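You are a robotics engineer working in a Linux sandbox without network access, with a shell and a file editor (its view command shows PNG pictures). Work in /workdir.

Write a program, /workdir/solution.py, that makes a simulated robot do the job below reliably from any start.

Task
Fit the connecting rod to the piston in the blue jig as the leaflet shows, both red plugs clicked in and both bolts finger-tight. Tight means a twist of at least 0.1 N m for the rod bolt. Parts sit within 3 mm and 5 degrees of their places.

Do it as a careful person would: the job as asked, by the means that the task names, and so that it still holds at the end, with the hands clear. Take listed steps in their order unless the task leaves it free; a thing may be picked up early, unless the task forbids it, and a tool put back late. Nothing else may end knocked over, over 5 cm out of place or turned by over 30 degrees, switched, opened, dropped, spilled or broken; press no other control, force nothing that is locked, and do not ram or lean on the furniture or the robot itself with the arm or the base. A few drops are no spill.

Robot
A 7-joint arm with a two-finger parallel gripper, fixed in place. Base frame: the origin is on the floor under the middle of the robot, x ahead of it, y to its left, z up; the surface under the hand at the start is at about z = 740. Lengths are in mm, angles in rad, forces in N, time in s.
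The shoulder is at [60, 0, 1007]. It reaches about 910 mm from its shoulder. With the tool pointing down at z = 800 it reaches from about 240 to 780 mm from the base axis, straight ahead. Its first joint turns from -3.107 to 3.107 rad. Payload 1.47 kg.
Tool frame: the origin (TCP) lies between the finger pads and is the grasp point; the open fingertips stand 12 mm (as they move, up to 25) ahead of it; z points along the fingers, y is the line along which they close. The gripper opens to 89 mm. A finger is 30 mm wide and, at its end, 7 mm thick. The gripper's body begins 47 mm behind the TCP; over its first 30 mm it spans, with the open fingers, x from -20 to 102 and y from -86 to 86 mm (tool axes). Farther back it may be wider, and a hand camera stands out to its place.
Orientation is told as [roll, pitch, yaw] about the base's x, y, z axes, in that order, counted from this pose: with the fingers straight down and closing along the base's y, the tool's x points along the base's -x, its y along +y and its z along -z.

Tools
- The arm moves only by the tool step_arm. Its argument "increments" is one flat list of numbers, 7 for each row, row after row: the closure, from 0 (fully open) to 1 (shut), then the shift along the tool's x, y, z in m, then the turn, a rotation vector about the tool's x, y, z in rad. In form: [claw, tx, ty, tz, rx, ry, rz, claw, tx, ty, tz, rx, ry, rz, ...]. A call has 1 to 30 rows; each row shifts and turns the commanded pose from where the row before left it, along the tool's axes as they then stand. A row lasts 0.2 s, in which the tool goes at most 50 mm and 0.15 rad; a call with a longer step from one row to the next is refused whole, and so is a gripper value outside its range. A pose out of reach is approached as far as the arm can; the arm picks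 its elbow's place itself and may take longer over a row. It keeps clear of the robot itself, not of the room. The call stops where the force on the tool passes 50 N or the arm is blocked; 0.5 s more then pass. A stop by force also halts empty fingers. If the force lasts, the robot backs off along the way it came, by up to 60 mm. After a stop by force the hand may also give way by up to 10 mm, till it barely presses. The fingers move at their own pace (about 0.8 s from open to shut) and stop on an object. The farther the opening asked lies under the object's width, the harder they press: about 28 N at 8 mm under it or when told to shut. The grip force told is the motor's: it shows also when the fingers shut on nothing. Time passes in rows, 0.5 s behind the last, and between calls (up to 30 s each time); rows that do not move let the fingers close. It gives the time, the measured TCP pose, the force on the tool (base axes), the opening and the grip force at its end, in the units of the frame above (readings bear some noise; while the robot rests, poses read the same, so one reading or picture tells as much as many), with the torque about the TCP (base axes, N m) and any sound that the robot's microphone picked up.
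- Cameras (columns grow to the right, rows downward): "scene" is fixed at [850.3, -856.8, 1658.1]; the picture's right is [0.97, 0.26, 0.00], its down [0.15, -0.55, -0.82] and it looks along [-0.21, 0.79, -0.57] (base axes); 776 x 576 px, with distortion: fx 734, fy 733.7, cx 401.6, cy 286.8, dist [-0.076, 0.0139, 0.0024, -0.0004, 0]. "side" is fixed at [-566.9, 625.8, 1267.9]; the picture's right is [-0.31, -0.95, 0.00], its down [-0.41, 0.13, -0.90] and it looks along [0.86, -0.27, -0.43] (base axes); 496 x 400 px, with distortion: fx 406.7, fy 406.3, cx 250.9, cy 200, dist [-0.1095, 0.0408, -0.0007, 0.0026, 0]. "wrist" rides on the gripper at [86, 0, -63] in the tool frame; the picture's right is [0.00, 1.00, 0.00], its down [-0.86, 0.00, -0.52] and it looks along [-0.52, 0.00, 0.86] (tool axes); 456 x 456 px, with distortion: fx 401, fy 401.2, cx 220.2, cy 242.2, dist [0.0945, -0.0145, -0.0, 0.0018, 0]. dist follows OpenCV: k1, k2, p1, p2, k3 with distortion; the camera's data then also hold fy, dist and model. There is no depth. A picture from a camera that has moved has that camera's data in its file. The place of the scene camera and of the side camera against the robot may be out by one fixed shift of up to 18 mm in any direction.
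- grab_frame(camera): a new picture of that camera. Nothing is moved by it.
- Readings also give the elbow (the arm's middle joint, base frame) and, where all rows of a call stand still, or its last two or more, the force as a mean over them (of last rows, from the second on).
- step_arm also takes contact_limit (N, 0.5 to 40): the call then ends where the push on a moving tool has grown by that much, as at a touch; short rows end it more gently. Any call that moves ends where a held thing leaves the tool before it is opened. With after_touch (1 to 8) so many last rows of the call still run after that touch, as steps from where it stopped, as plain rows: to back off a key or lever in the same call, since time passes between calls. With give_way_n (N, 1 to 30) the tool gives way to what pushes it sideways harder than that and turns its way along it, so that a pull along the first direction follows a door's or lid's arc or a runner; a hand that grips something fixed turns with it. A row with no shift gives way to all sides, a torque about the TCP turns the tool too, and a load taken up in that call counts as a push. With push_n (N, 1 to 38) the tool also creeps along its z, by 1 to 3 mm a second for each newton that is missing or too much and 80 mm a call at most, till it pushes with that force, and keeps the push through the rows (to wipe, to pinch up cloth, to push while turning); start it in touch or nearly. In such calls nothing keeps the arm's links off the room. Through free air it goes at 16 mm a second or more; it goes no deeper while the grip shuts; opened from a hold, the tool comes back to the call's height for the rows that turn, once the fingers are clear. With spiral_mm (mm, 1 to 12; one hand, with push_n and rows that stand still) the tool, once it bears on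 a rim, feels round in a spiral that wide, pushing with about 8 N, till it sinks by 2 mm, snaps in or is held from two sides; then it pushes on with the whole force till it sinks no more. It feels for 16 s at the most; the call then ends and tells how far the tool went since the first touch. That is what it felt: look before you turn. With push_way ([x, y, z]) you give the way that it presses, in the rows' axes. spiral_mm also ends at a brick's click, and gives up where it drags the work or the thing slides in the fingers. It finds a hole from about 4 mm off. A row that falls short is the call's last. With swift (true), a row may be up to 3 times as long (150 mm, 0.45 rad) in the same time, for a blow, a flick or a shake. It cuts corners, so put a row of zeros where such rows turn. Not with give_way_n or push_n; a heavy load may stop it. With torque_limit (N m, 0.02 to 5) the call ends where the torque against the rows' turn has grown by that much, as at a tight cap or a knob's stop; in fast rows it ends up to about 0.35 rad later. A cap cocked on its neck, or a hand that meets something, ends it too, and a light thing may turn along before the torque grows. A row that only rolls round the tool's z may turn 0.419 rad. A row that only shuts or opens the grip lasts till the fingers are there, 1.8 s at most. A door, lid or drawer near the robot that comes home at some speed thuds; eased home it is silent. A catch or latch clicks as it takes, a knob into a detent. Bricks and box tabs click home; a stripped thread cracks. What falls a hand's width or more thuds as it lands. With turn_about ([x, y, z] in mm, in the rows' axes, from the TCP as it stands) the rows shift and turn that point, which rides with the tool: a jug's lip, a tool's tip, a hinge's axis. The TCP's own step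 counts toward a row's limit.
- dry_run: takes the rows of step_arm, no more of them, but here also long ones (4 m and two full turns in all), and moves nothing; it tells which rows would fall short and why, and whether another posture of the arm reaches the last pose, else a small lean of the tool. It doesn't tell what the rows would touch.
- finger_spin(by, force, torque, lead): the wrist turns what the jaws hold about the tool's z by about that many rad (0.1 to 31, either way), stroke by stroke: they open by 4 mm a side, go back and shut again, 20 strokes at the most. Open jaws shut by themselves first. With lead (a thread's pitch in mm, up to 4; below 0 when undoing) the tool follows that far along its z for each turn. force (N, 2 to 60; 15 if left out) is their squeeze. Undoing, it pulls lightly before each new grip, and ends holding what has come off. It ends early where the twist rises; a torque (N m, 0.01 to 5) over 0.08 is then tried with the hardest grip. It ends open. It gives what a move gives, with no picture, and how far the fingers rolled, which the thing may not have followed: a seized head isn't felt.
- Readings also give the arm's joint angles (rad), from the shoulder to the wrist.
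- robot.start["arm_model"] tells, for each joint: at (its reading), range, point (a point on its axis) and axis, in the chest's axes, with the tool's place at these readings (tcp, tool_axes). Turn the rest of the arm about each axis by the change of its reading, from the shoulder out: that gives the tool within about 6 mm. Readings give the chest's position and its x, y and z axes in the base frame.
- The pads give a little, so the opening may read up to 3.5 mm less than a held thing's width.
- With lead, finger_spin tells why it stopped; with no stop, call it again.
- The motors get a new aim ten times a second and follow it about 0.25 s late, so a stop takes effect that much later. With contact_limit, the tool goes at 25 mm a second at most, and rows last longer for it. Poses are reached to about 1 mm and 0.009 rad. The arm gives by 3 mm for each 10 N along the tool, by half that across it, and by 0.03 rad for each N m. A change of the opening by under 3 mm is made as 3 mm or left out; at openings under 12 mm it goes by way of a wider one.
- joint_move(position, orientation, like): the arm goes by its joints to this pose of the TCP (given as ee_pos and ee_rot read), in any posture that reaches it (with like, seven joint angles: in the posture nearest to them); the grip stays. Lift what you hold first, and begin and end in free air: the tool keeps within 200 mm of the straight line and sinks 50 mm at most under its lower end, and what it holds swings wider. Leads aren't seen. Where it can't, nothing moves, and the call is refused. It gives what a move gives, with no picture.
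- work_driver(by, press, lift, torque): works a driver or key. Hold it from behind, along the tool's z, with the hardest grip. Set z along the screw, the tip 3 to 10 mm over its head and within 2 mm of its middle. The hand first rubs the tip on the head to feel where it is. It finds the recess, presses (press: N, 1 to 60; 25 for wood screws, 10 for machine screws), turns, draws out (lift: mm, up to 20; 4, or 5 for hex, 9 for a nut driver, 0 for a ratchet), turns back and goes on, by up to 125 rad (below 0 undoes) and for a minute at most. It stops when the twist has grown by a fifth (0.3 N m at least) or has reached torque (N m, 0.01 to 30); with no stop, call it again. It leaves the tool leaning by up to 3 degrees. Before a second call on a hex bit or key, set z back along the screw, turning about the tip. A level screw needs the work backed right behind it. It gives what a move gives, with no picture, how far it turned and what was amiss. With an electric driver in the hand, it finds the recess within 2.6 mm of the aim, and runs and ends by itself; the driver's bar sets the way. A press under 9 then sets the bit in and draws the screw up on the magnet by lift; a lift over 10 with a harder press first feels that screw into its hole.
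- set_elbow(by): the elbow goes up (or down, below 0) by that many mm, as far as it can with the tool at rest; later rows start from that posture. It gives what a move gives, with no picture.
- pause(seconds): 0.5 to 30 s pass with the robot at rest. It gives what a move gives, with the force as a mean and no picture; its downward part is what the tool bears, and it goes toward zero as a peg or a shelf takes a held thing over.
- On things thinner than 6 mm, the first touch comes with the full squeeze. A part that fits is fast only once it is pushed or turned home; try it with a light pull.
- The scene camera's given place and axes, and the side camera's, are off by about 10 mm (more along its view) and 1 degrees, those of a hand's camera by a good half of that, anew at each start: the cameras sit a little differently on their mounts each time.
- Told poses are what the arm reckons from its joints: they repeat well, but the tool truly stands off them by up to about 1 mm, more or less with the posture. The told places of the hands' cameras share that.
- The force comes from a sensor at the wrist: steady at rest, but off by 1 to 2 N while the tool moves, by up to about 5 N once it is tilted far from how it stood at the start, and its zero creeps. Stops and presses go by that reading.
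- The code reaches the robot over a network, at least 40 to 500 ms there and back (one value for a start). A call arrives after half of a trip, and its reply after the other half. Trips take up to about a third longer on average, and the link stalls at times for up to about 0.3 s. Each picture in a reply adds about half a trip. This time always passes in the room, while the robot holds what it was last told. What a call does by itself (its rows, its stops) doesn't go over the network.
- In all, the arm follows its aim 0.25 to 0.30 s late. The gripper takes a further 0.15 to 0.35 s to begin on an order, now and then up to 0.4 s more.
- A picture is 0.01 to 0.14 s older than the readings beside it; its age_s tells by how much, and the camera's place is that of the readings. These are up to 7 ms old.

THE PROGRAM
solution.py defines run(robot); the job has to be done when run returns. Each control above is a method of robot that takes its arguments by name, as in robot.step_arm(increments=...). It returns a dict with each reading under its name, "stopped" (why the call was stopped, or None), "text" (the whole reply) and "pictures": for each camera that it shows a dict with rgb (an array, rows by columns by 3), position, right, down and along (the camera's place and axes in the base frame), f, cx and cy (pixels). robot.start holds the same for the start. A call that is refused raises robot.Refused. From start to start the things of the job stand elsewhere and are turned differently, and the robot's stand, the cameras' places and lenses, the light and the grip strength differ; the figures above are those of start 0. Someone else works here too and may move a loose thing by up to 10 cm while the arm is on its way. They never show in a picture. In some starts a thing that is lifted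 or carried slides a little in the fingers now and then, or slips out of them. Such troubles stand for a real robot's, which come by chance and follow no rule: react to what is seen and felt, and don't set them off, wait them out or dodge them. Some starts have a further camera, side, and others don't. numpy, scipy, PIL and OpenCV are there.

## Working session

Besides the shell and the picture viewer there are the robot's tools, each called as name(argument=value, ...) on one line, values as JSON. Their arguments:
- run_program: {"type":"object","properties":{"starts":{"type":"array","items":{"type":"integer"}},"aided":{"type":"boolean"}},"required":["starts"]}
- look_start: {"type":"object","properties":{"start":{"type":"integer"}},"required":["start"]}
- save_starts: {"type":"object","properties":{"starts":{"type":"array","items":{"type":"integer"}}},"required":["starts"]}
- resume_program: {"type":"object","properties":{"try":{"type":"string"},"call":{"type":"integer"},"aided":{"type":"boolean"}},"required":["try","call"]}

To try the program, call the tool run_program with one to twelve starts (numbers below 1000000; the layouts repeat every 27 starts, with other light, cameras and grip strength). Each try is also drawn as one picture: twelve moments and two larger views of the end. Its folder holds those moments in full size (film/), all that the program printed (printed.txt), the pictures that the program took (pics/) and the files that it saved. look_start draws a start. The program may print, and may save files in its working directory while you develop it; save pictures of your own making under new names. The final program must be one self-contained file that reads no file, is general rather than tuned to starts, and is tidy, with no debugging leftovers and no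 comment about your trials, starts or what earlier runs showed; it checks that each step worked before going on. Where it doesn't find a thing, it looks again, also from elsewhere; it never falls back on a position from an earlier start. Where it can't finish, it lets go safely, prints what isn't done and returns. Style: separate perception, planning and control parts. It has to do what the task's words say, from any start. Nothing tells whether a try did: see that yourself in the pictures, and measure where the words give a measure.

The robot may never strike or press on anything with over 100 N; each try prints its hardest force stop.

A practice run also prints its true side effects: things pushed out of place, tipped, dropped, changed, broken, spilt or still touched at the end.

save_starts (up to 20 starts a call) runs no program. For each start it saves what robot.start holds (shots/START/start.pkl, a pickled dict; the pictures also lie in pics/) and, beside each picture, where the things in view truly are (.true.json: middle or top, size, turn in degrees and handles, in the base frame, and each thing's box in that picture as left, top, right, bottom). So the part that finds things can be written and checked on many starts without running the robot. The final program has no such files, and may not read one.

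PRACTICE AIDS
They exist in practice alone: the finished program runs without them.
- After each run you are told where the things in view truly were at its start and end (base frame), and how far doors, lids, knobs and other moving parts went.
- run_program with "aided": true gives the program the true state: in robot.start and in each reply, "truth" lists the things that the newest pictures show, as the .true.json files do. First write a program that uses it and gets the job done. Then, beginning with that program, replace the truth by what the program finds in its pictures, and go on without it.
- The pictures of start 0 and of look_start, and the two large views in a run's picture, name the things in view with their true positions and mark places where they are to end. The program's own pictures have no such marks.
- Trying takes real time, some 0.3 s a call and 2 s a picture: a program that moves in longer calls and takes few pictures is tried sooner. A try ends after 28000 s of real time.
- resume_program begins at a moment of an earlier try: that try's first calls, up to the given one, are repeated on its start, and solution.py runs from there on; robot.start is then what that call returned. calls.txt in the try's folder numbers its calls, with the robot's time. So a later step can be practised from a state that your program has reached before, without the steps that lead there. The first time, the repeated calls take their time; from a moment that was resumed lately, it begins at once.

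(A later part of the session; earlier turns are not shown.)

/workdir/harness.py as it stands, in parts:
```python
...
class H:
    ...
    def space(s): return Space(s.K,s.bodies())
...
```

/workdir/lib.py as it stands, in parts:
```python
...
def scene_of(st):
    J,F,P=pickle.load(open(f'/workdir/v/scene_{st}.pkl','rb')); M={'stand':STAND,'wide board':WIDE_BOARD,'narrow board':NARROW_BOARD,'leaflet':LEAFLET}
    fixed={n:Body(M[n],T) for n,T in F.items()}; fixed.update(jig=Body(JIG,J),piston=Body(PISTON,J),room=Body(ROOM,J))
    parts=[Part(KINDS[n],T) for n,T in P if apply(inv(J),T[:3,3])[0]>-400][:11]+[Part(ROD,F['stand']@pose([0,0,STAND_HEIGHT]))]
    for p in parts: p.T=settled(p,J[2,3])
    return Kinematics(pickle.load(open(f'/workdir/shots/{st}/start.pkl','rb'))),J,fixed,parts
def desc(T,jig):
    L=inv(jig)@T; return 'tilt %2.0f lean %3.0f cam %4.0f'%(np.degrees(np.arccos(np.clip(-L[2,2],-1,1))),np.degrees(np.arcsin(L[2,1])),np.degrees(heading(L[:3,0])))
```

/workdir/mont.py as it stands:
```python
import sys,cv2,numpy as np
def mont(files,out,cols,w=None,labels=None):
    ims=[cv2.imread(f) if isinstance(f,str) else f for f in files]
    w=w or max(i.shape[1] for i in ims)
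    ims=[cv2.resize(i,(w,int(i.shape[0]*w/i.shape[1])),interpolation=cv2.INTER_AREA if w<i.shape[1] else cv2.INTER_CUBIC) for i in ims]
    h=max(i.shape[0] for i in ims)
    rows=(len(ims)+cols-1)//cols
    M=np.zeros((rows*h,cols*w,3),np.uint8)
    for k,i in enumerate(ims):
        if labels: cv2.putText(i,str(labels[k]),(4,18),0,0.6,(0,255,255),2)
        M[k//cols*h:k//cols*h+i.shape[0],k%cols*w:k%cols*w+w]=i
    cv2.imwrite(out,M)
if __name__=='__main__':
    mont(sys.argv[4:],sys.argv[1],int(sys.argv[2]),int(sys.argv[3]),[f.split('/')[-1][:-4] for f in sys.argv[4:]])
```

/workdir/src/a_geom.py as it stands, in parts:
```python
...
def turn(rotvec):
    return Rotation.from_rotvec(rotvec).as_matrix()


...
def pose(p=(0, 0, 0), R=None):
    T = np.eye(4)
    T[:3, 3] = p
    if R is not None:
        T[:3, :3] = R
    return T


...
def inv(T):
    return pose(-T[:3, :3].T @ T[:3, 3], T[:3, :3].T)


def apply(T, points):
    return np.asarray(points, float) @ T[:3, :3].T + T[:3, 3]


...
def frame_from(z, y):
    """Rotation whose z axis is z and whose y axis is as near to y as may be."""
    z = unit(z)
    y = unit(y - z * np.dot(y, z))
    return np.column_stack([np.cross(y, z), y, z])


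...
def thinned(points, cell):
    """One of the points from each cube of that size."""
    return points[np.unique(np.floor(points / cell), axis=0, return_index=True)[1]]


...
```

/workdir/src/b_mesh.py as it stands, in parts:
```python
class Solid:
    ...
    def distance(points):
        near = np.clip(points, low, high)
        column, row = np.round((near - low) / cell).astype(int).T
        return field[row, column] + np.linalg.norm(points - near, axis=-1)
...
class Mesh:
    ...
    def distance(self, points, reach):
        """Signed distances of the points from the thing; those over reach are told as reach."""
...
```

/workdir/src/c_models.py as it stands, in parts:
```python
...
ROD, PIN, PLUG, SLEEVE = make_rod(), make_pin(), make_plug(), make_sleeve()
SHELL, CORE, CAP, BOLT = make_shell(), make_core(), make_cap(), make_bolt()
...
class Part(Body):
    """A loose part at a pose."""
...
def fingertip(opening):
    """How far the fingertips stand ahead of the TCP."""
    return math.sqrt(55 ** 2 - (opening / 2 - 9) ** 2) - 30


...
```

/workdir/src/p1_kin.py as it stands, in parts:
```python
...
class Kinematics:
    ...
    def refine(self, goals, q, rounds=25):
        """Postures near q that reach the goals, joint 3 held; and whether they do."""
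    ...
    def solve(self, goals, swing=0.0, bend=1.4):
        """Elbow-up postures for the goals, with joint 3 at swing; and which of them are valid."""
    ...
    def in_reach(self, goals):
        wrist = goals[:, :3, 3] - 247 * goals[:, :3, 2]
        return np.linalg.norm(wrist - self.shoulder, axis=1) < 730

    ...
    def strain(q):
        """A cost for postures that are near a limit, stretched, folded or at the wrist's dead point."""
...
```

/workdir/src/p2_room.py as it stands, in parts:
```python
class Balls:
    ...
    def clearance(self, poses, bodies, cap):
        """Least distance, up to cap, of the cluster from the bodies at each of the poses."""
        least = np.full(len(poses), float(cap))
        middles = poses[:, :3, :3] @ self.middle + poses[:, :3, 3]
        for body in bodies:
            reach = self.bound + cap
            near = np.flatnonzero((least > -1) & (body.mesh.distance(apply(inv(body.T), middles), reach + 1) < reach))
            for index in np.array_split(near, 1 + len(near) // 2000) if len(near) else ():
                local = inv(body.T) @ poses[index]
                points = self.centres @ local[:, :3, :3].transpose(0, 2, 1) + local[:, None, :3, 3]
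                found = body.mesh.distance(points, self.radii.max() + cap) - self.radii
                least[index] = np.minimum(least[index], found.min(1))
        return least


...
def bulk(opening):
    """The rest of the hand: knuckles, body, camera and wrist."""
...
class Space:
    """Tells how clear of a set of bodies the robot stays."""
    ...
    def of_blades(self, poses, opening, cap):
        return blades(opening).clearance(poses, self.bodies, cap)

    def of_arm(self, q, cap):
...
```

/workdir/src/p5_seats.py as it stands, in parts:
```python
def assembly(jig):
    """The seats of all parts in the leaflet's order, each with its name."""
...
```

```bash
cd /workdir
cat > src/p4b_rough.py <<'E'
def shortfall(value, least):
    return np.maximum(least - value, 0)


def random_tools(count, rng):
    """Orientations of the tool, evenly spread over all that point downward."""
    ways = rng.normal(size=(count, 3))
    ways[:, 2] = -np.abs(ways[:, 2]) - 0.25 * np.hypot(ways[:, 0], ways[:, 1])
    return np.array([frame_from(z, y) for z, y in zip(ways, rng.normal(size=(count, 3)))])


def climb(space, poses, judge, rng):
    """Tool poses without a fault, the best first, found by bettering the given ones at random.

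    judge gives for any poses their faults, their costs and the jaws' opening. Yields pose, posture and opening.
    """
    kinematics = space.kinematics

    def rate(poses, q, reached):
        faults, costs, _ = judge(poses)
        beyond = shortfall(q, kinematics.low + kinematics.ABOVE_LOW + 0.05) + shortfall(
            -q, kinematics.BELOW_HIGH + 0.05 - kinematics.high)
        room = space.of_arm(q, 15)
        faults = faults + 0.3 * shortfall(room, 4) + 30 * beyond.sum(1) + 50 * ~reached
        return faults, 3 * (faults > 0) + faults + costs + kinematics.strain(q) + 0.03 * (15 - room)

    poses = poses[kinematics.in_reach(poses)]
    poses = poses[np.argsort(np.add(*judge(poses)[:2]))[:500]]
    q, reached = kinematics.solve(poses)
    faults, scores = rate(poses, q, reached)
    for keep, size in zip(np.geomspace(300, 24, 26).astype(int), np.geomspace(1, 0.2, 26)):
        best = np.argsort(scores)[:keep]
        poses, q, faults, scores = poses[best], q[best], faults[best], scores[best]
        parents = np.repeat(np.arange(len(best)), 900 // keep)
        steps = rng.normal(size=(len(parents), 6)) * size * rng.uniform(0.2, 1.3, (len(parents), 1))
        tried = poses[parents]
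        tried[:, :3, 3] += 25 * tried[:, :3, 2] + steps[:, :3] * [4, 4, 1.5]
        tried[:, :3, :3] = turn(0.13 * steps[:, 3:]) @ tried[:, :3, :3]
        tried[:, :3, 3] -= 25 * tried[:, :3, 2]
        tried_q, reached = kinematics.refine(tried, q[parents], 8)
        tried_faults, tried_scores = rate(tried, tried_q, reached)
        child = np.argmin(tried_scores.reshape(len(best), -1), axis=1) + np.arange(len(best)) * (900 // keep)
        better = tried_scores[child] < scores
        for old, new in ((poses, tried), (q, tried_q), (faults, tried_faults), (scores, tried_scores)):
            old[better] = new[child[better]]
    order = np.argsort(scores)
    climb.info = (faults[order[0]], scores[order[0]], (faults == 0).sum(), poses[order[0]])
    return [(poses[i], q[i], opening) for i, opening in zip(order, judge(poses[order])[2]) if faults[i] == 0]


def crowding(space, poses, openings, with_bulk=True):
    """Faults and costs of the hand's nearness to things, each pose with its own opening."""
    faults, costs = np.zeros(len(poses)), np.zeros(len(poses))
    for opening in np.unique(openings):
        index = np.flatnonzero(openings == opening)
        room = space.of_blades(poses[index], float(opening), 2.5)
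        faults[index] += shortfall(room, 0.7)
        costs[index] += 0.25 * (2.5 - room)
        for balls in bulk(float(opening)) if with_bulk else ():
            room = balls.clearance(poses[index], space.bodies, 8)
            faults[index] += 0.5 * shortfall(room, 2.5)
            costs[index] += 0.06 * (8 - room)
    return faults, costs


def pinch(part, poses):
    """How jaws at the poses would close on the part: faults, costs, the width held and the opening needed."""
    points = apply(part.T, thinned(part.mesh.points, part.mesh.radius / 14)).astype(np.float32)
    axes, origins = poses[:, :3, :3].astype(np.float32), poses[:, None, :3, 3].astype(np.float32)
    x, y, z = np.moveaxis((points - origins) @ axes, 2, 0)
    tips = np.array([fingertip(min(width, 88)) for width in np.ptp(y, axis=1)], np.float32)[:, None]
    inside = np.minimum(np.minimum(15 - np.abs(x), tips - z), z - tips + 40)
    faults, ends, middles, spreads = np.zeros(len(poses)), [], [], 0
    for side in (y, -y):
        firm = side - np.maximum(2 - inside, 0)
        outmost = firm.max(1, keepdims=True)
        ends.append(np.max(side - 10 * np.maximum(-1.5 - inside, 0), axis=1))
        faults += shortfall(outmost[:, 0], ends[-1] - 0.3) + shortfall(inside.max(1), 3)
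        weights = np.exp((firm - outmost) / 0.5)
        weights /= weights.sum(1, keepdims=True)
        middles.append(np.stack([np.sum(weights * x, 1), np.sum(weights * z, 1)], 1))
        spreads += np.sqrt(np.sum(weights * ((x - middles[-1][:, :1]) ** 2 + (z - middles[-1][:, 1:]) ** 2), 1))
    width = np.clip(ends[0] + ends[1], 1, 88)
    skew = np.maximum(np.linalg.norm(middles[0] - middles[1], axis=1) - 0.7 * spreads, 0) / width
    middle = np.einsum("ni,nij->nj", part.middle - poses[:, :3, 3], poses[:, :3, :3])
    lever = np.linalg.norm(middle[:, ::2] - (middles[0] + middles[1]) / 2, axis=1)
    opening = 2 * np.maximum(*ends) + 4
    faults += 10 * shortfall(0.35, skew) + 0.3 * shortfall(86, opening) + 0.3 * shortfall(width, 5)
    costs = 2.5 * skew + 0.03 * lever + 0.06 * np.abs(ends[0] - ends[1]) + 0.15 * shortfall(spreads, 6)
    return faults, costs, 4 * np.floor(width / 4), np.clip(4 * np.ceil(opening / 4), 12, 88)


def rough_grasps(space, part, rng):
    """Tool poses, each with posture and opening, that take hold of the part in any way at all."""
    beside = Space(space.kinematics, [*space.bodies, part])

    def judge(poses):
        faults, costs, widths, openings = pinch(part, poses)
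        (f1, c1), (f2, c2) = crowding(beside, poses, openings), crowding(space, poses, widths, False)
        return faults + f1 + f2, costs + c1 + c2 + 1.2 * (1 + poses[:, 2, 2]), openings

    R = random_tools(6000, rng)
    tips = part.middle + np.einsum("nij,nj->ni", R, rng.uniform(-1, 1, (len(R), 3)) * [15, 1, 5])
    poses = np.array([pose(tip - 23 * axes[:, 2], axes) for tip, axes in zip(tips, R)])
    return climb(space, poses, judge, rng)


E
python - <<'P'
s=open('src/p2_room.py').read()
s=s.replace("near = np.flatnonzero((least > -1) & (body.mesh.distance(apply(inv(body.T), middles), reach + 1) < reach))","near = np.flatnonzero(body.mesh.distance(apply(inv(body.T), middles), reach + 1) < reach)")
open('src/p2_room.py','w').write(s)
P
cat >> lib.py <<'E'
def state_at(st,name):
    K,jig,fixed,parts=scene_of(st); done=[]
    for n,seat in assembly(jig).items():
        c=[p for p in parts if p.kind is seat.kind]
        if seat.kind is SHELL: c.sort(key=lambda p:-p.T[2,2]*seat.T[2,2])
        if seat.kind is PLUG: c.sort(key=lambda p:-p.T[:3,2]@seat.T[:3,2])
        parts.remove(c[0])
        if n==name: return jig,Space(K,[*fixed.values(),*parts,*done]),c[0],seat
        done.append(Part(seat.kind,seat.T))
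E
grep 'pick inf' v/plan.txt | sed 's/ *\[.*//' > v/fail.txt
cat > t19.py <<'E'
exec(open('/workdir/lib.py').read())
k,n=int(sys.argv[1]),int(sys.argv[2])
for l in open(sys.argv[3]).read().split('\n')[:-1][k::n]:
    st,name=l.split(' ',1); jig,sp,part,seat=state_at(int(st),name); t=time.time()
    G=rough_grasps(sp,part,np.random.default_rng(0)); f,s,c,T=climb.info
    print(st,name,apply(inv(jig),part.middle).round(),'fault %.1f score %.1f n %d'%(f,s,c),desc(T,jig),G and G[0][2],'%.0fs'%(time.time()-t),flush=True)
E
export OMP_NUM_THREADS=1 OPENBLAS_NUM_THREADS=1; (python t19.py 0 2 v/fail.txt > v/o1.txt 2>&1 &  python t19.py 1 2 v/fail.txt > v/o2.txt 2>&1; wait); cat v/o1.txt v/o2.txt | sort -n
```

```text
                                             ~~~~~~~~^^^^^^^^^^^^^^
    st,name=l.split(' ',1); jig,sp,part,seat=state_at(int(st),name); t=time.time()
  File "/workdir/t19.py", line 4, in <module>
  File "<string>", line 47, in state_at
IndexError: list index out of range
Traceback (most recent call last):
1 front bolt [-257.   64.   15.] fault 0.0 score 0.1 n 24 tilt  5 lean  -0 cam   83 56.0 9s
5 front bolt [81.  6.  7.] fault 0.0 score 0.7 n 18 tilt  6 lean  -6 cam    0 56.0 13s
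5 front sleeve [-30. 111.   8.] fault 0.0 score 0.7 n 24 tilt 51 lean   3 cam   35 20.0 7s
7 front bolt [-292.  -71.   12.] fault 0.0 score 0.2 n 24 tilt 19 lean   5 cam   29 56.0 7s
8 cap [400. 111.  17.] fault 0.0 score 0.4 n 24 tilt 22 lean -19 cam    5 32.0 4s
9 front bolt [138. 141.   7.] fault 0.3 score 5.3 n 0 tilt 33 lean  23 cam  -76 [] 6s
10 rear bolt [ 86. 112.   6.] fault 0.0 score 0.3 n 24 tilt  2 lean  -1 cam  161 24.0 9s
11 lower shell [481.  87.  13.] fault 0.0 score 0.6 n 24 tilt 35 lean -11 cam   -8 60.0 5s
12 rear bolt [-85.  30.   7.] fault 0.0 score 0.1 n 24 tilt  5 lean   0 cam -178 56.0 9s
13 rear sleeve [ 44. 115.   8.] fault 0.0 score 3.1 n 1 tilt 11 lean   6 cam  -74 36.0 6s
16 front sleeve [-18. 141.   7.] fault 0.0 score 1.8 n 5 tilt 66 lean   5 cam   47 16.0 6s
17 core [-73. 120.  28.] fault 0.0 score 0.3 n 24 tilt 35 lean  -8 cam -129 72.0 8s
17 front bolt [-118.  110.   11.] fault 0.0 score 0.3 n 24 tilt 33 lean  -3 cam -140 56.0 7s
18 front bolt [-204.  -51.   15.] fault 0.0 score 0.0 n 24 tilt  1 lean   0 cam   45 56.0 9s
19 front sleeve [-43. 151.   8.] fault 0.0 score 3.0 n 14 tilt 20 lean  -1 cam -123 16.0 5s
20 front sleeve [ 11. 113.   8.] fault 0.0 score 1.5 n 8 tilt 23 lean   1 cam  163 16.0 6s
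22 pin [-102.  129.   13.] fault 0.0 score 0.2 n 24 tilt 18 lean  -6 cam -112 76.0 7s
23 front bolt [-86.  66.   7.] fault 0.0 score 0.4 n 24 tilt 24 lean   2 cam -180 52.0 10s
24 upper shell [403. 114.  13.] fault 0.0 score 1.3 n 19 tilt 46 lean  24 cam  115 32.0 4s
25 front sleeve [ 71. 117.   8.] fault 0.0 score 1.3 n 15 tilt  5 lean   5 cam -116 20.0 6s
26 front bolt [-51. 141.   7.] fault 0.0 score 1.1 n 24 tilt 27 lean -10 cam -109 28.0 6s
26 lower shell [  2. 130.  13.] fault 0.0 score 1.7 n 3 tilt 27 lean   4 cam  159 28.0 9s
```

```bash
cd /workdir; ls; wc -l src/*
```

```text
D4.npy
dev.py
devlib.py
e1.py
e10.py
e11.py
e12.py
e13.py
e14.py
e15.py
e16.py
e17.py
e2.py
e3.py
e4.py
e5.py
e6.py
e7.py
e8.py
e9.py
fitdims.py
harness.py
jig1.pkl
jig4.pkl
lib.py
lib0.py
log.txt
m1.py
m10.py
m2.py
m3.py
m4.py
m5.py
m6.py
m7.py
m8.py
m9.py
meas.py
mk.sh
mont.py
old
pics
runs
shots
show.py
solution.py
src
start0
t0.py
t1.py
t10.py
t11.py
t12.py
t13.py
t14.py
t15.py
t16.py
t17.py
t18.py
t19.py
t2.py
t3.py
t4.py
t5.py
t6.py
t7.py
t8.py
t9.py
t_kin.py
truthlib.py
v
  118 src/a_geom.py
  163 src/b_mesh.py
  224 src/c_models.py
  170 src/d1_view.py
   83 src/d2_fit.py
   50 src/d3_jig.py
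  146 src/d4_fixtures.py
   80 src/d5_parts.py
   90 src/p1_kin.py
  121 src/p2_room.py
   80 src/p3_route.py
  193 src/p4_grasp.py
  107 src/p4b_rough.py
   27 src/p5_seats.py
   48 src/p6_look.py
   95 src/q1_arm.py
 1795 total
```

```bash
cd /workdir; cat src/a_geom.py src/b_mesh.py src/c_models.py
```

```text
"""Fits the connecting rod to the piston in the blue jig, step by step as the leaflet shows.

Lengths are in mm, angles in rad, poses are 4 x 4 matrices in the base frame.
The jig frame has its origin on the bench under the piston, x to the right along the
gudgeon pin, y towards the wall and z up.
"""
import collections
import copy
import functools
import itertools
import math

import cv2
import numpy as np
from scipy import ndimage
from scipy.sparse import csgraph
from scipy.spatial.transform import Rotation

# ======================================================================================
# Geometry
# ======================================================================================

X, Y, Z = np.eye(3)
TOOL_DOWN = np.diag([-1.0, 1.0, -1.0])
rad = np.radians


def unit(v):
    v = np.asarray(v, float)
    return v / np.maximum(np.linalg.norm(v, axis=-1, keepdims=True), 1e-12)


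def turn(rotvec):
    return Rotation.from_rotvec(rotvec).as_matrix()


def rotvec(R):
    return Rotation.from_matrix(R).as_rotvec()


def pose(p=(0, 0, 0), R=None):
    T = np.eye(4)
    T[:3, 3] = p
    if R is not None:
        T[:3, :3] = R
    return T


def spin(axis, angle):
    return pose(R=turn(np.asarray(axis) * angle))


def shifted(T, d):
    """T moved by d, given in the frame that T is given in."""
    return pose(T[:3, 3] + d, T[:3, :3])


def inv(T):
    return pose(-T[:3, :3].T @ T[:3, 3], T[:3, :3].T)


def apply(T, points):
    return np.asarray(points, float) @ T[:3, :3].T + T[:3, 3]


def twist(v):
    """The small motion with shift v[:3] and turn v[3:]."""
    return pose(v[:3], turn(v[3:]))


def frame_from(z, y):
    """Rotation whose z axis is z and whose y axis is as near to y as may be."""
    z = unit(z)
    y = unit(y - z * np.dot(y, z))
    return np.column_stack([np.cross(y, z), y, z])


def heading(v):
    return math.atan2(v[1], v[0])


def level(angle):
    return np.array([math.cos(angle), math.sin(angle), 0.0])


def angle_between(a, b):
    return math.acos(float(np.clip(np.dot(unit(a), unit(b)), -1, 1)))


def gap(A, B):
    """Distance and angle between two poses."""
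    return np.linalg.norm(A[:3, 3] - B[:3, 3]), np.linalg.norm(rotvec(A[:3, :3].T @ B[:3, :3]))


def between(A, B, s):
    return pose(A[:3, 3] + s * (B[:3, 3] - A[:3, 3]),
                A[:3, :3] @ turn(s * rotvec(A[:3, :3].T @ B[:3, :3])))


def in_box(points, low, high):
    inside = (points > low) & (points < high)
    return inside[..., 0] & inside[..., 1] & inside[..., 2]


def grid(*axes):
    return np.array(list(itertools.product(*axes)), float)


def thinned(points, cell):
    """One of the points from each cube of that size."""
    return points[np.unique(np.floor(points / cell), axis=0, return_index=True)[1]]


Z_TO_X = spin(Y, np.pi / 2)
HALF_TURN = spin(Z, np.pi)
UPSIDE_DOWN = spin(X, np.pi)


class Solid:
    """A closed body: its triangles, and a function for the signed distance from its skin."""

    def __init__(self, triangles, distance):
        self.triangles, self.distance = np.asarray(triangles, float), distance
        self.low, self.high = self.triangles.min((0, 1)), self.triangles.max((0, 1))

    def at(self, T):
        back = inv(T)
        return Solid(apply(T, self.triangles), lambda points: self.distance(apply(back, points)))


def from_excess(excess):
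    """Signed distance of points that lie outside by excess along each axis."""
    return np.linalg.norm(np.maximum(excess, 0), axis=-1) + np.minimum(excess.max(-1), 0)


def outline_distance(outline, cell=0.25, border=20):
    """Function for the signed distance from a closed plane outline."""
    outline = np.array(outline, float)
    cell = max(cell, np.ptp(outline, axis=0).max() / 500)
    low, high = outline.min(0) - border, outline.max(0) + border
    inside = np.zeros(np.ceil((high - low) / cell).astype(int)[::-1] + 1, np.uint8)
    cv2.fillPoly(inside, [np.round((outline - low) / cell * 16).astype(np.int32)], 1, shift=4)
    outer, inner = (cv2.distanceTransform(m, cv2.DIST_L2, cv2.DIST_MASK_PRECISE) for m in (1 - inside, inside))
    field = (outer - np.maximum(inner - 1, 0)) * cell

    def distance(points):
        near = np.clip(points, low, high)
        column, row = np.round((near - low) / cell).astype(int).T
        return field[row, column] + np.linalg.norm(points - near, axis=-1)
    return distance


def extruded(outline, x0, x1):
    """Triangles of the body between x0 and x1 whose (y, z) outline runs anticlockwise."""
    def left_of(a, b, c):
        return (b[0] - a[0]) * (c[1] - a[1]) - (b[1] - a[1]) * (c[0] - a[0])

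    ring = [tuple(p) for p in outline]
    faces = []
    for a, b in zip(ring, ring[1:] + ring[:1]):
        faces += [[(x0, *a), (x0, *b), (x1, *b)], [(x0, *a), (x1, *b), (x1, *a)]]
    while len(ring) > 2:
        for i in range(len(ring)):
            ear = a, b, c = ring[i - 2], ring[i - 1], ring[i]
            if left_of(a, b, c) > 1e-9 and not any(
                    min(left_of(a, b, p), left_of(b, c, p), left_of(c, a, p)) > -1e-9
                    for p in ring if p not in ear):
                break
        faces += [[(x1, *a), (x1, *b), (x1, *c)], [(x0, *c), (x0, *b), (x0, *a)]]
        del ring[i - 1]
    return faces


def prism(outline, x0, x1):
    flat = outline_distance(outline)
    return Solid(extruded(outline, x0, x1), lambda p: from_excess(
        np.column_stack([flat(p[:, 1:]), np.abs(p[:, 0] - (x0 + x1) / 2) - (x1 - x0) / 2])))


def block(xs, ys, zs):
    low, high = np.sort([xs, ys, zs]).T
    outline = [(low[1], low[2]), (high[1], low[2]), (high[1], high[2]), (low[1], high[2])]
    return Solid(extruded(outline, low[0], high[0]),
                 lambda p: from_excess(np.abs(p - (low + high) / 2) - (high - low) / 2))


def lathe(profile, facets=24):
    """Solid turned about z whose (radius, z) profile runs anticlockwise."""
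    angles = np.arange(facets + 1) % facets * 2 * np.pi / facets
    rings = [np.column_stack([r * np.cos(angles), r * np.sin(angles), z + 0 * angles]) for r, z in profile]
    faces = []
    for i, (low, high) in enumerate(zip(rings, rings[1:])):
        if profile[i][0] > 0:
            faces.append(np.stack([low[:-1], low[1:], high[1:]], 1))
        if profile[i + 1][0] > 0:
            faces.append(np.stack([low[:-1], high[1:], high[:-1]], 1))
    flat = outline_distance([(r or -5, z) for r, z in profile])
    return Solid(np.concatenate(faces), lambda p: flat(np.column_stack([np.hypot(p[:, 0], p[:, 1]), p[:, 2]])))


def tube(inner, outer, z0, z1, facets=24, chamfer=0.0):
    wall = [(outer - chamfer, z0), (outer, z0 + chamfer), (outer, z1 - chamfer), (outer - chamfer, z1)]
    return lathe([(inner, z0), *(wall if chamfer else wall[1:3]), (inner, z1), (inner, z0)], facets)


def arc(radius, start, end, steps=12, centre=(0, 0)):
    angles = np.linspace(start, end, steps + 1)
    return [(centre[0] + radius * math.cos(a), centre[1] + radius * math.sin(a)) for a in angles]


def hole_mark(centre, radius, T=np.eye(4)):
    """The rim of a hole in a face that looks along z, as edges of a Mesh."""
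    rim = apply(T, [(*p, centre[2]) for p in arc(radius, 0, 2 * np.pi, 20, centre)])
    normals = np.tile(T[:3, 2], (len(rim) - 1, 1))
    return np.stack([rim[:-1], rim[1:], normals, normals], 1)


class Mesh:
    """The solids of a thing, and points along the edges that may show in a picture."""

    def __init__(self, solids, marks=(), spacing=2.0):
        self.solids = solids
        self.triangles = np.concatenate([s.triangles for s in solids])
        self.normals = self._normals(self.triangles)
        edges = np.concatenate([self._edges(s.triangles) for s in solids] + list(marks))
        a, b, first, second = edges.transpose(1, 0, 2)
        length = np.linalg.norm(b - a, axis=1)
        counts = np.maximum(1, np.round(length / spacing)).astype(int)
        which = np.repeat(np.arange(len(edges)), counts)
        share = np.concatenate([(np.arange(n) + 0.5) / n for n in counts])
        self.points = a[which] + share[:, None] * (b - a)[which]
        self.tangents = unit(b - a)[which]
        self.lengths = (length / counts)[which]
        self.sides = np.stack([first, second])[:, which]
        bend = np.sum(first * second, axis=1)
        self.sharp = ((bend < math.cos(rad(28))) | (bend > 0.99999))[which]
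        self.corners = np.unique(self.triangles.reshape(-1, 3).round(3), axis=0)
        self.low, self.high = self.corners.min(0), self.corners.max(0)
        self.middle = (self.low + self.high) / 2
        self.radius = np.linalg.norm(self.corners - self.middle, axis=1).max()

    @staticmethod
    def _normals(t):
        return unit(np.cross(t[:, 1] - t[:, 0], t[:, 2] - t[:, 0]))

    @classmethod
    def _edges(cls, triangles):
        """Rows of: both ends of an edge and the normals of its two faces."""
        seen, edges = {}, []
        for corners, normal in zip(triangles, cls._normals(triangles)):
            keys = [tuple(c) for c in corners.round(4) + 0.0]
            for i, j in ((0, 1), (1, 2), (2, 0)):
                other = seen.get((keys[j], keys[i]))
                seen[keys[i], keys[j]] = normal
                if other is not None and np.dot(other, normal) < 0.9999:
                    edges.append([corners[i], corners[j], normal, other])
        return np.array(edges)

    def distance(self, points, reach):
        """Signed distances of the points from the thing; those over reach are told as reach."""
        flat = points.reshape(-1, 3)
        found = np.full(len(flat), float(reach))
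        near = np.flatnonzero(in_box(flat, self.low - reach, self.high + reach))
        for solid in self.solids if len(near) else ():
            index = near[in_box(flat[near], solid.low - reach, solid.high + reach)]
            if len(index):
                found[index] = np.minimum(found[index], solid.distance(flat[index]))
        return found.reshape(points.shape[:-1])


class Body:
    """A mesh at a pose."""

    def __init__(self, mesh, T):
        self.mesh, self.T = mesh, T

    @property
    def middle(self):
        return apply(self.T, self.mesh.middle)


# ======================================================================================
# The things of the job
# ======================================================================================

BENCH_HEIGHT = 740.5
SPLIT_HEIGHT = 196.1      # of the rod's split face, when the rod hangs in the jig
STAND_HEIGHT = 168.0      # of the same face in the orange stand
PIN_HEIGHT = 60.8
PISTON_FLAT = 39.5
BOLT_SPAN = 36.5
CAP_BOSS = 23.7
BOARD_TOP = 8.0
WALL = 164.0
BENCH = np.array([[-880, -172], [620, 158]])
TINTS = {"grey": (0, 0), "wood": (0.22, -0.4), "copper": (0.35, -0.5), "orange": (0.62, -0.72), "red": (1.0, 0),
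         "yellow": (0.17, -1.15), "blue": (-0.5, 0.42)}


def hanger(split):
    """The two pockets that carry the rod's ears, and the bar that joins them."""
    ledge, chamfer, top = split - 25.4, split - 18.9, split - 15.0
    pocket = [block((-18, 18), (30.2, 51.8), (split - 37.3, ledge)),
              prism([(46, ledge), (51.8, ledge), (51.8, top), (49, top), (46, chamfer)], -18, 18)]
    cheek = [(12.55, ledge), (18, ledge), (18, top), (15.5, top), (12.55, chamfer)]
    pocket += [prism(cheek, 32.2, 45.8).at(spin(Z, np.pi / 2)), prism(cheek, -45.8, -32.2).at(spin(Z, -np.pi / 2))]
    return [block((-25.9, -18), (-51.8, 51.8), (split - 49.2, split - 34.3)),
            *pocket, *(solid.at(HALF_TURN) for solid in pocket)]


def cradle(T):
    """The posts on which a plug lies, its stem along x."""
    posts = [block((-19, -13), (-3, 3), (8, 19))]
    for side in (1, -1):
        posts += [block((1.2, 5.8), (14 * side, 17.5 * side), (8, 24.6)),
                  block((17.2, 22.9), (7.6 * side, 11.3 * side), (8, 26))]
    return [post.at(T) for post in posts]


def half_bearing(boss, inner=26.65, outer=33.7):
    """The arch that is both the cap and, upside down, the rod's big end."""
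    rise = math.asin(boss / outer)
    return prism([(inner, 0), (45.5, 0), (45.5, boss), *arc(outer, rise, np.pi - rise, 10),
                  (-45.5, boss), (-45.5, 0), *arc(inner, np.pi, 0, 16)[:-1]], -12, 12)


def piston():
    flat = math.acos(PISTON_FLAT / 42.6)
    side = arc(42.6, flat - np.pi / 2, np.pi / 2 - flat, 12)
    waist = prism(side + [(-y, -z) for y, z in side], 42, 80).at(spin(Y, -np.pi / 2))
    solids = [lathe([(0, 11.5), (42.6, 11.5), (42.6, 42), (0, 42)], 32), tube(39.3, 42.6, 80, 88.2, 32)]
    holes = [hole_mark((0, 0, PISTON_FLAT), 13.8, pose((0, 0, PIN_HEIGHT)) @ spin(Y, turned))
             for turned in (np.pi / 2, -np.pi / 2)]
    return Mesh(solids + [waist], holes)


JIG = Mesh([block((-69.4, 69.4), (-84.6, 84.6), (0, 11.5)), block((-25, 17.2), (52.6, 79.4), (11.5, 169.3)),
            tube(43, 50.1, 11.5, 27, 32), *hanger(SPLIT_HEIGHT)],
           [hole_mark((x, y, 13.7), 4.5) for x, y in grid((-58, 58), (-73, 73))], 3)
PISTON = piston()
STAND = Mesh([block((-44.5, 44.5), (-59.5, 79.7), (0, 10)), block((-25.5, 17.7), (53.1, 67.4), (10, 141)),
              *hanger(STAND_HEIGHT)], spacing=3)
WIDE_BOARD = Mesh([block((-85, 85), (-120, 120), (0, BOARD_TOP)), block((-70, 70), (85.5, 115.5), (8, 38)),
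                   *(lathe([(0, 8), (3.6, 8), (3.6, 15), (0, 15)], 12).at(pose((x, 40, 0))) for x in (-35, 35)),
                   *(block((x - 2.9, x + 2.9), (y - 1.8, y + 1.8), (8, 19)) for x, y in grid((-10, 30), (-69, -101))),
                   *cradle(pose((0, -20, 0)))], [hole_mark((x, 100, 38), 4.5) for x in (-35, 35)], 3)
NARROW_BOARD = Mesh([block((-45, 45), (-120, 120), (0, BOARD_TOP)),
                     *(block((-half, half), (y - 1.85, y + 1.85), (8, top))
                       for half, y, top in ((16, 97.6, 15), (16, 53.6, 15), (10, 4.5, 16.4), (10, -43.8, 16.4))),
                     *cradle(pose((0, -90, 0)) @ HALF_TURN)], spacing=3)
LEAFLET = Mesh([prism([(-96, 3), (-90, 0), (45, 262), (39, 265)], -210, 210), block((-210, 210), (-90, 97), (0, 3)),
                prism([(-88, 3), (86, 3), (-8, 160)], -126, 126)], spacing=6)
BENCH_TOP = Mesh([block(BENCH[:, 0], BENCH[:, 1], (-30, 0))], spacing=12)
ROOM = Mesh([block(BENCH[:, 0], BENCH[:, 1], (-60, 0)), block((-1500, 1500), (WALL, 400), (-60, 1200)),
             block((-1500, 1500), (130, 400), (425, 1200))], spacing=500)
UNSEEN = Mesh([block((-950, 680), (-220, 400), (-60, 215)), block((-950, -290), (-220, 400), (0, 290)),
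               block((-1500, 1500), (WALL - 35, 400), (0, 1200)), block((-1500, 1500), (95, 400), (415, 1200))],
              spacing=500)
PEDESTAL = Mesh([block((-160, 220), (-200, 240), (600, 740)), block((-260, 20), (60, 300), (1520, 1720)),
                 lathe([(0, 740), (40, 740), (40, 1600), (0, 1600)]).at(pose((-120, 190, 0)))], spacing=500)
TRUNK = Mesh([lathe([(0, 740), (75, 740), (115, 940), (115, 1080), (0, 1080)]).at(pose((60, 0, 0)))], spacing=500)


class Grip:
    """A family of ways to hold a part, all with the jaws closing along the same line.

    The pads should cover `need` of the contact points; `toward` is the tool's way at no tilt.
    Slides and depths tell how far beside and past the anchor the fingertips may stand.
    """

    def __init__(self, width, across, toward, anchor, contacts, need, tilts, slides, depths,
                 cost=0.0, centring=0.01):
        self.width, self.across, self.toward, self.anchor = width, across, toward, np.array(anchor, float)
        self.contacts, self.need, self.cost, self.centring = contacts, need, cost, centring
        self.tilts, self.slides, self.depths = rad(np.array(tilts, float)), slides, depths


class Kind:
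    """A kind of loose part: its shape, the turns that leave it alike, its rests and its grips."""

    def __init__(self, name, mesh, colour, rests, grips, lathed=False, reversible=False):
        self.name, self.mesh, self.colour, self.grips, self.lathed = name, mesh, colour, grips, lathed
        self.rests = [shifted(T, -Z * apply(T, mesh.corners)[:, 2].min()) for T in rests]
        turns = [spin(Z, a) for a in np.arange(24) * np.pi / 12] if lathed else [np.eye(4), HALF_TURN]
        self.alike = np.array(turns + [T @ UPSIDE_DOWN for T in turns if reversible])
        self.skin = thinned(mesh.points, 5)

    def misfit(self, T, goal):
        """How far, in mm and rad, the part at T is from the goal."""
        D = inv(goal) @ T
        angles = [angle_between(D[:3, 2], S[:3, 2]) if self.lathed else gap(D, S)[1] for S in self.alike]
        return np.linalg.norm(apply(D, self.mesh.middle) - self.mesh.middle), min(angles)

    def lies(self):
        """The different ways to lie on a level top, with the middle over the origin."""
        found = []
        for rest, yaw in itertools.product(self.rests, span(0, 359, 15 if self.mesh.radius < 32 else 10)):
            T = spin(Z, rad(yaw)) @ rest
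            if all(self.misfit(T, other)[1] > 0.05 for other in found):
                found.append(shifted(T, -apply(T, self.mesh.middle) * [1, 1, 0]))
        return found


def on_axis(z0, z1):
    return grid([0], [0], np.arange(z0, z1 + 0.1))


def on_face(mesh, x, limit=46):
    points = grid([x], np.arange(-limit, limit + 1), np.arange(-35, 36))
    return points[mesh.distance(points, 1) < -0.2] * [0, 1, 1]


def span(start, stop, step):
    return np.arange(start, stop + step / 2, step)


def make_rod():
    shank = [(-9.3, -120), (9.3, -120), (13.8, -42), (20, -28), (-20, -28), (-13.8, -42)]
    mesh = Mesh([half_bearing(25.4).at(UPSIDE_DOWN), prism(shank, -7.7, 7.7),
                 tube(13.9, 18.2, -12, 12, 32).at(pose((0, 0, PIN_HEIGHT - SPLIT_HEIGHT)) @ Z_TO_X)],
                [hole_mark((0, y, 0), 6.2) for y in (-BOLT_SPAN, BOLT_SPAN)])
    grips = [Grip(24, X, -Z, (0, 0, -30), on_face(mesh, 11), 160, span(-40, 40, 10), span(-12, 12, 4),
                  span(0, 9, 1.5), centring=0.15)]
    return Kind("rod", mesh, "grey", [Z_TO_X], grips)


def make_pin():
    grips = [Grip(27, Y, -X, (0, 0, 0), on_axis(-30, 30), 16, span(-50, 50, 10), span(0, 30, 5), span(4, 28, 4))]
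    return Kind("pin", Mesh([tube(7.2, 13.5, -32, 32, 32, 1.5)]), "grey", [Z_TO_X, np.eye(4)], grips, True, True)


def make_plug():
    profile = [(0, -20), (7, -20), (7.75, -19.2), (7.75, -2.6), (16.4, -2.6), (16.4, 0), (13.05, 0), (13.05, 6),
               (12.3, 6.8), (7.08, 6.8), (7.08, 23.5), (5.4, 26), (0, 26)]
    grips = [Grip(15.5, Y, -X, (0, 0, -11), on_axis(-19, -4), 13, span(-90, 10, 10), span(-16, 16, 2), span(3, 15, 3))]
    rests = [spin(Y, rad(69)), spin(Y, rad(116)), np.eye(4)]
    return Kind("plug", Mesh([lathe(profile, 32)], spacing=1.5), "red", rests, grips, True)


def make_sleeve():
    mesh = Mesh([tube(4, 5.7, -8, 8, 24, 0.8)], spacing=1.5)
    grips = [Grip(11.4, Y, -Z, (0, 0, 4), on_axis(-7, 7), 5, span(-90, 90, 15), span(-12, 12, 6), span(1.5, 10.5, 1.5))]
    return Kind("sleeve", mesh, "grey", [np.eye(4), Z_TO_X], grips, True, True)


def make_shell():
    mesh = Mesh([prism(arc(26.4, 0, np.pi, 16) + arc(24.4, np.pi, 0, 16), -11.85, 11.85)])
    bow = np.array([(0, *p) for p in arc(25.4, 0, np.pi, 80)])
    tilts = [*span(-45, 45, 15), *span(135, 225, 15)]
    grips = [Grip(23.7, X, -Z, (0, 0, 25.4), bow, 14, tilts, span(-18, 18, 6), span(-1, 6, 1)),
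             Grip(52.8, Y, -Z, (0, 0, 2), grid(span(-11, 11, 1), [0], [2]), 14, span(-135, 135, 45), span(-8, 8, 4),
                  span(2, 14, 4), 1.0)]
    return Kind("shell", mesh, "copper", [np.eye(4), UPSIDE_DOWN, Z_TO_X], grips)


def make_core():
    profile = [(0, -15.8), (28, -15.8), (28, -13.6), (24.3, -13.6), (24.3, 13.6), (28, 13.6), (28, 15.8), (0, 15.8)]
    disc = np.array([(*p, 0) for p in grid(span(-27, 27, 3), span(-27, 27, 3)) if np.hypot(*p) < 27])
    grips = [Grip(31.6, Z, -X, (0, 0, 0), disc, 70, [0], [0], span(-12, 8, 4)),
             Grip(56, Y, -Z, (0, 0, 0), grid([0], [0], (-14.7, 14.7)), 2, span(-60, 60, 15), span(-12, 12, 4),
                  span(0, 16, 4), 1.0)]
    return Kind("core", Mesh([lathe(profile, 32)]), "yellow", [Z_TO_X, np.eye(4)], grips, True, True)


def make_cap():
    mesh = Mesh([half_bearing(CAP_BOSS)], [hole_mark((0, y, CAP_BOSS), 4.2) for y in (-BOLT_SPAN, BOLT_SPAN)])
    grips = [Grip(24, X, -Z, (0, 0, 30), on_face(mesh, 11, 30), 70, span(-50, 50, 10), span(-12, 12, 3),
                  span(0, 9, 1.5))]
    return Kind("cap", mesh, "grey", [np.eye(4), Z_TO_X], grips)


def make_bolt():
    shank = [(0, -37.7), (2.9, -37.7), (3.67, -36.9), (3.67, 0), (8.3, 0), (8.3, 1.3), (0, 1.3)]
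    mesh = Mesh([lathe(shank, 20), lathe([(0, 1.3), (7, 1.3), (7, 11), (0, 11)], 16)], spacing=1.5)
    grips = [Grip(13.6, Y, -Z, (0, 0, 6), on_axis(2, 10), 6, span(-90, 90, 15), span(-15, 15, 1.5), span(1.5, 7.5, 2)),
             Grip(7.3, Y, -X, (0, 0, -17), on_axis(-36, -2), 20, span(-45, 45, 15), span(-6, 6, 3), span(3, 12, 1.5))]
    return Kind("bolt", mesh, "grey", [spin(Y, rad(83)), UPSIDE_DOWN], grips, True)


ROD, PIN, PLUG, SLEEVE = make_rod(), make_pin(), make_plug(), make_sleeve()
SHELL, CORE, CAP, BOLT = make_shell(), make_core(), make_cap(), make_bolt()
STOCK = {ROD: 1, PIN: 1, PLUG: 2, SLEEVE: 2, SHELL: 2, CORE: 1, CAP: 1, BOLT: 2}


class Part(Body):
    """A loose part at a pose."""

    def __init__(self, kind, T):
        super().__init__(kind.mesh, T)
        self.kind = kind


def fingertip(opening):
    """How far the fingertips stand ahead of the TCP."""
    return math.sqrt(55 ** 2 - (opening / 2 - 9) ** 2) - 30


FINGER = Mesh([prism([(0, -50), (22, -50), (12.5, -43), (12.5, -18), (7.2, -17), (7.2, 0), (0, 0)], -15.4, 15.4)])


def fingers(tool, opening):
    return [Body(FINGER, tool @ side @ pose((0, opening / 2, fingertip(opening)))) for side in (np.eye(4), HALF_TURN)]
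```

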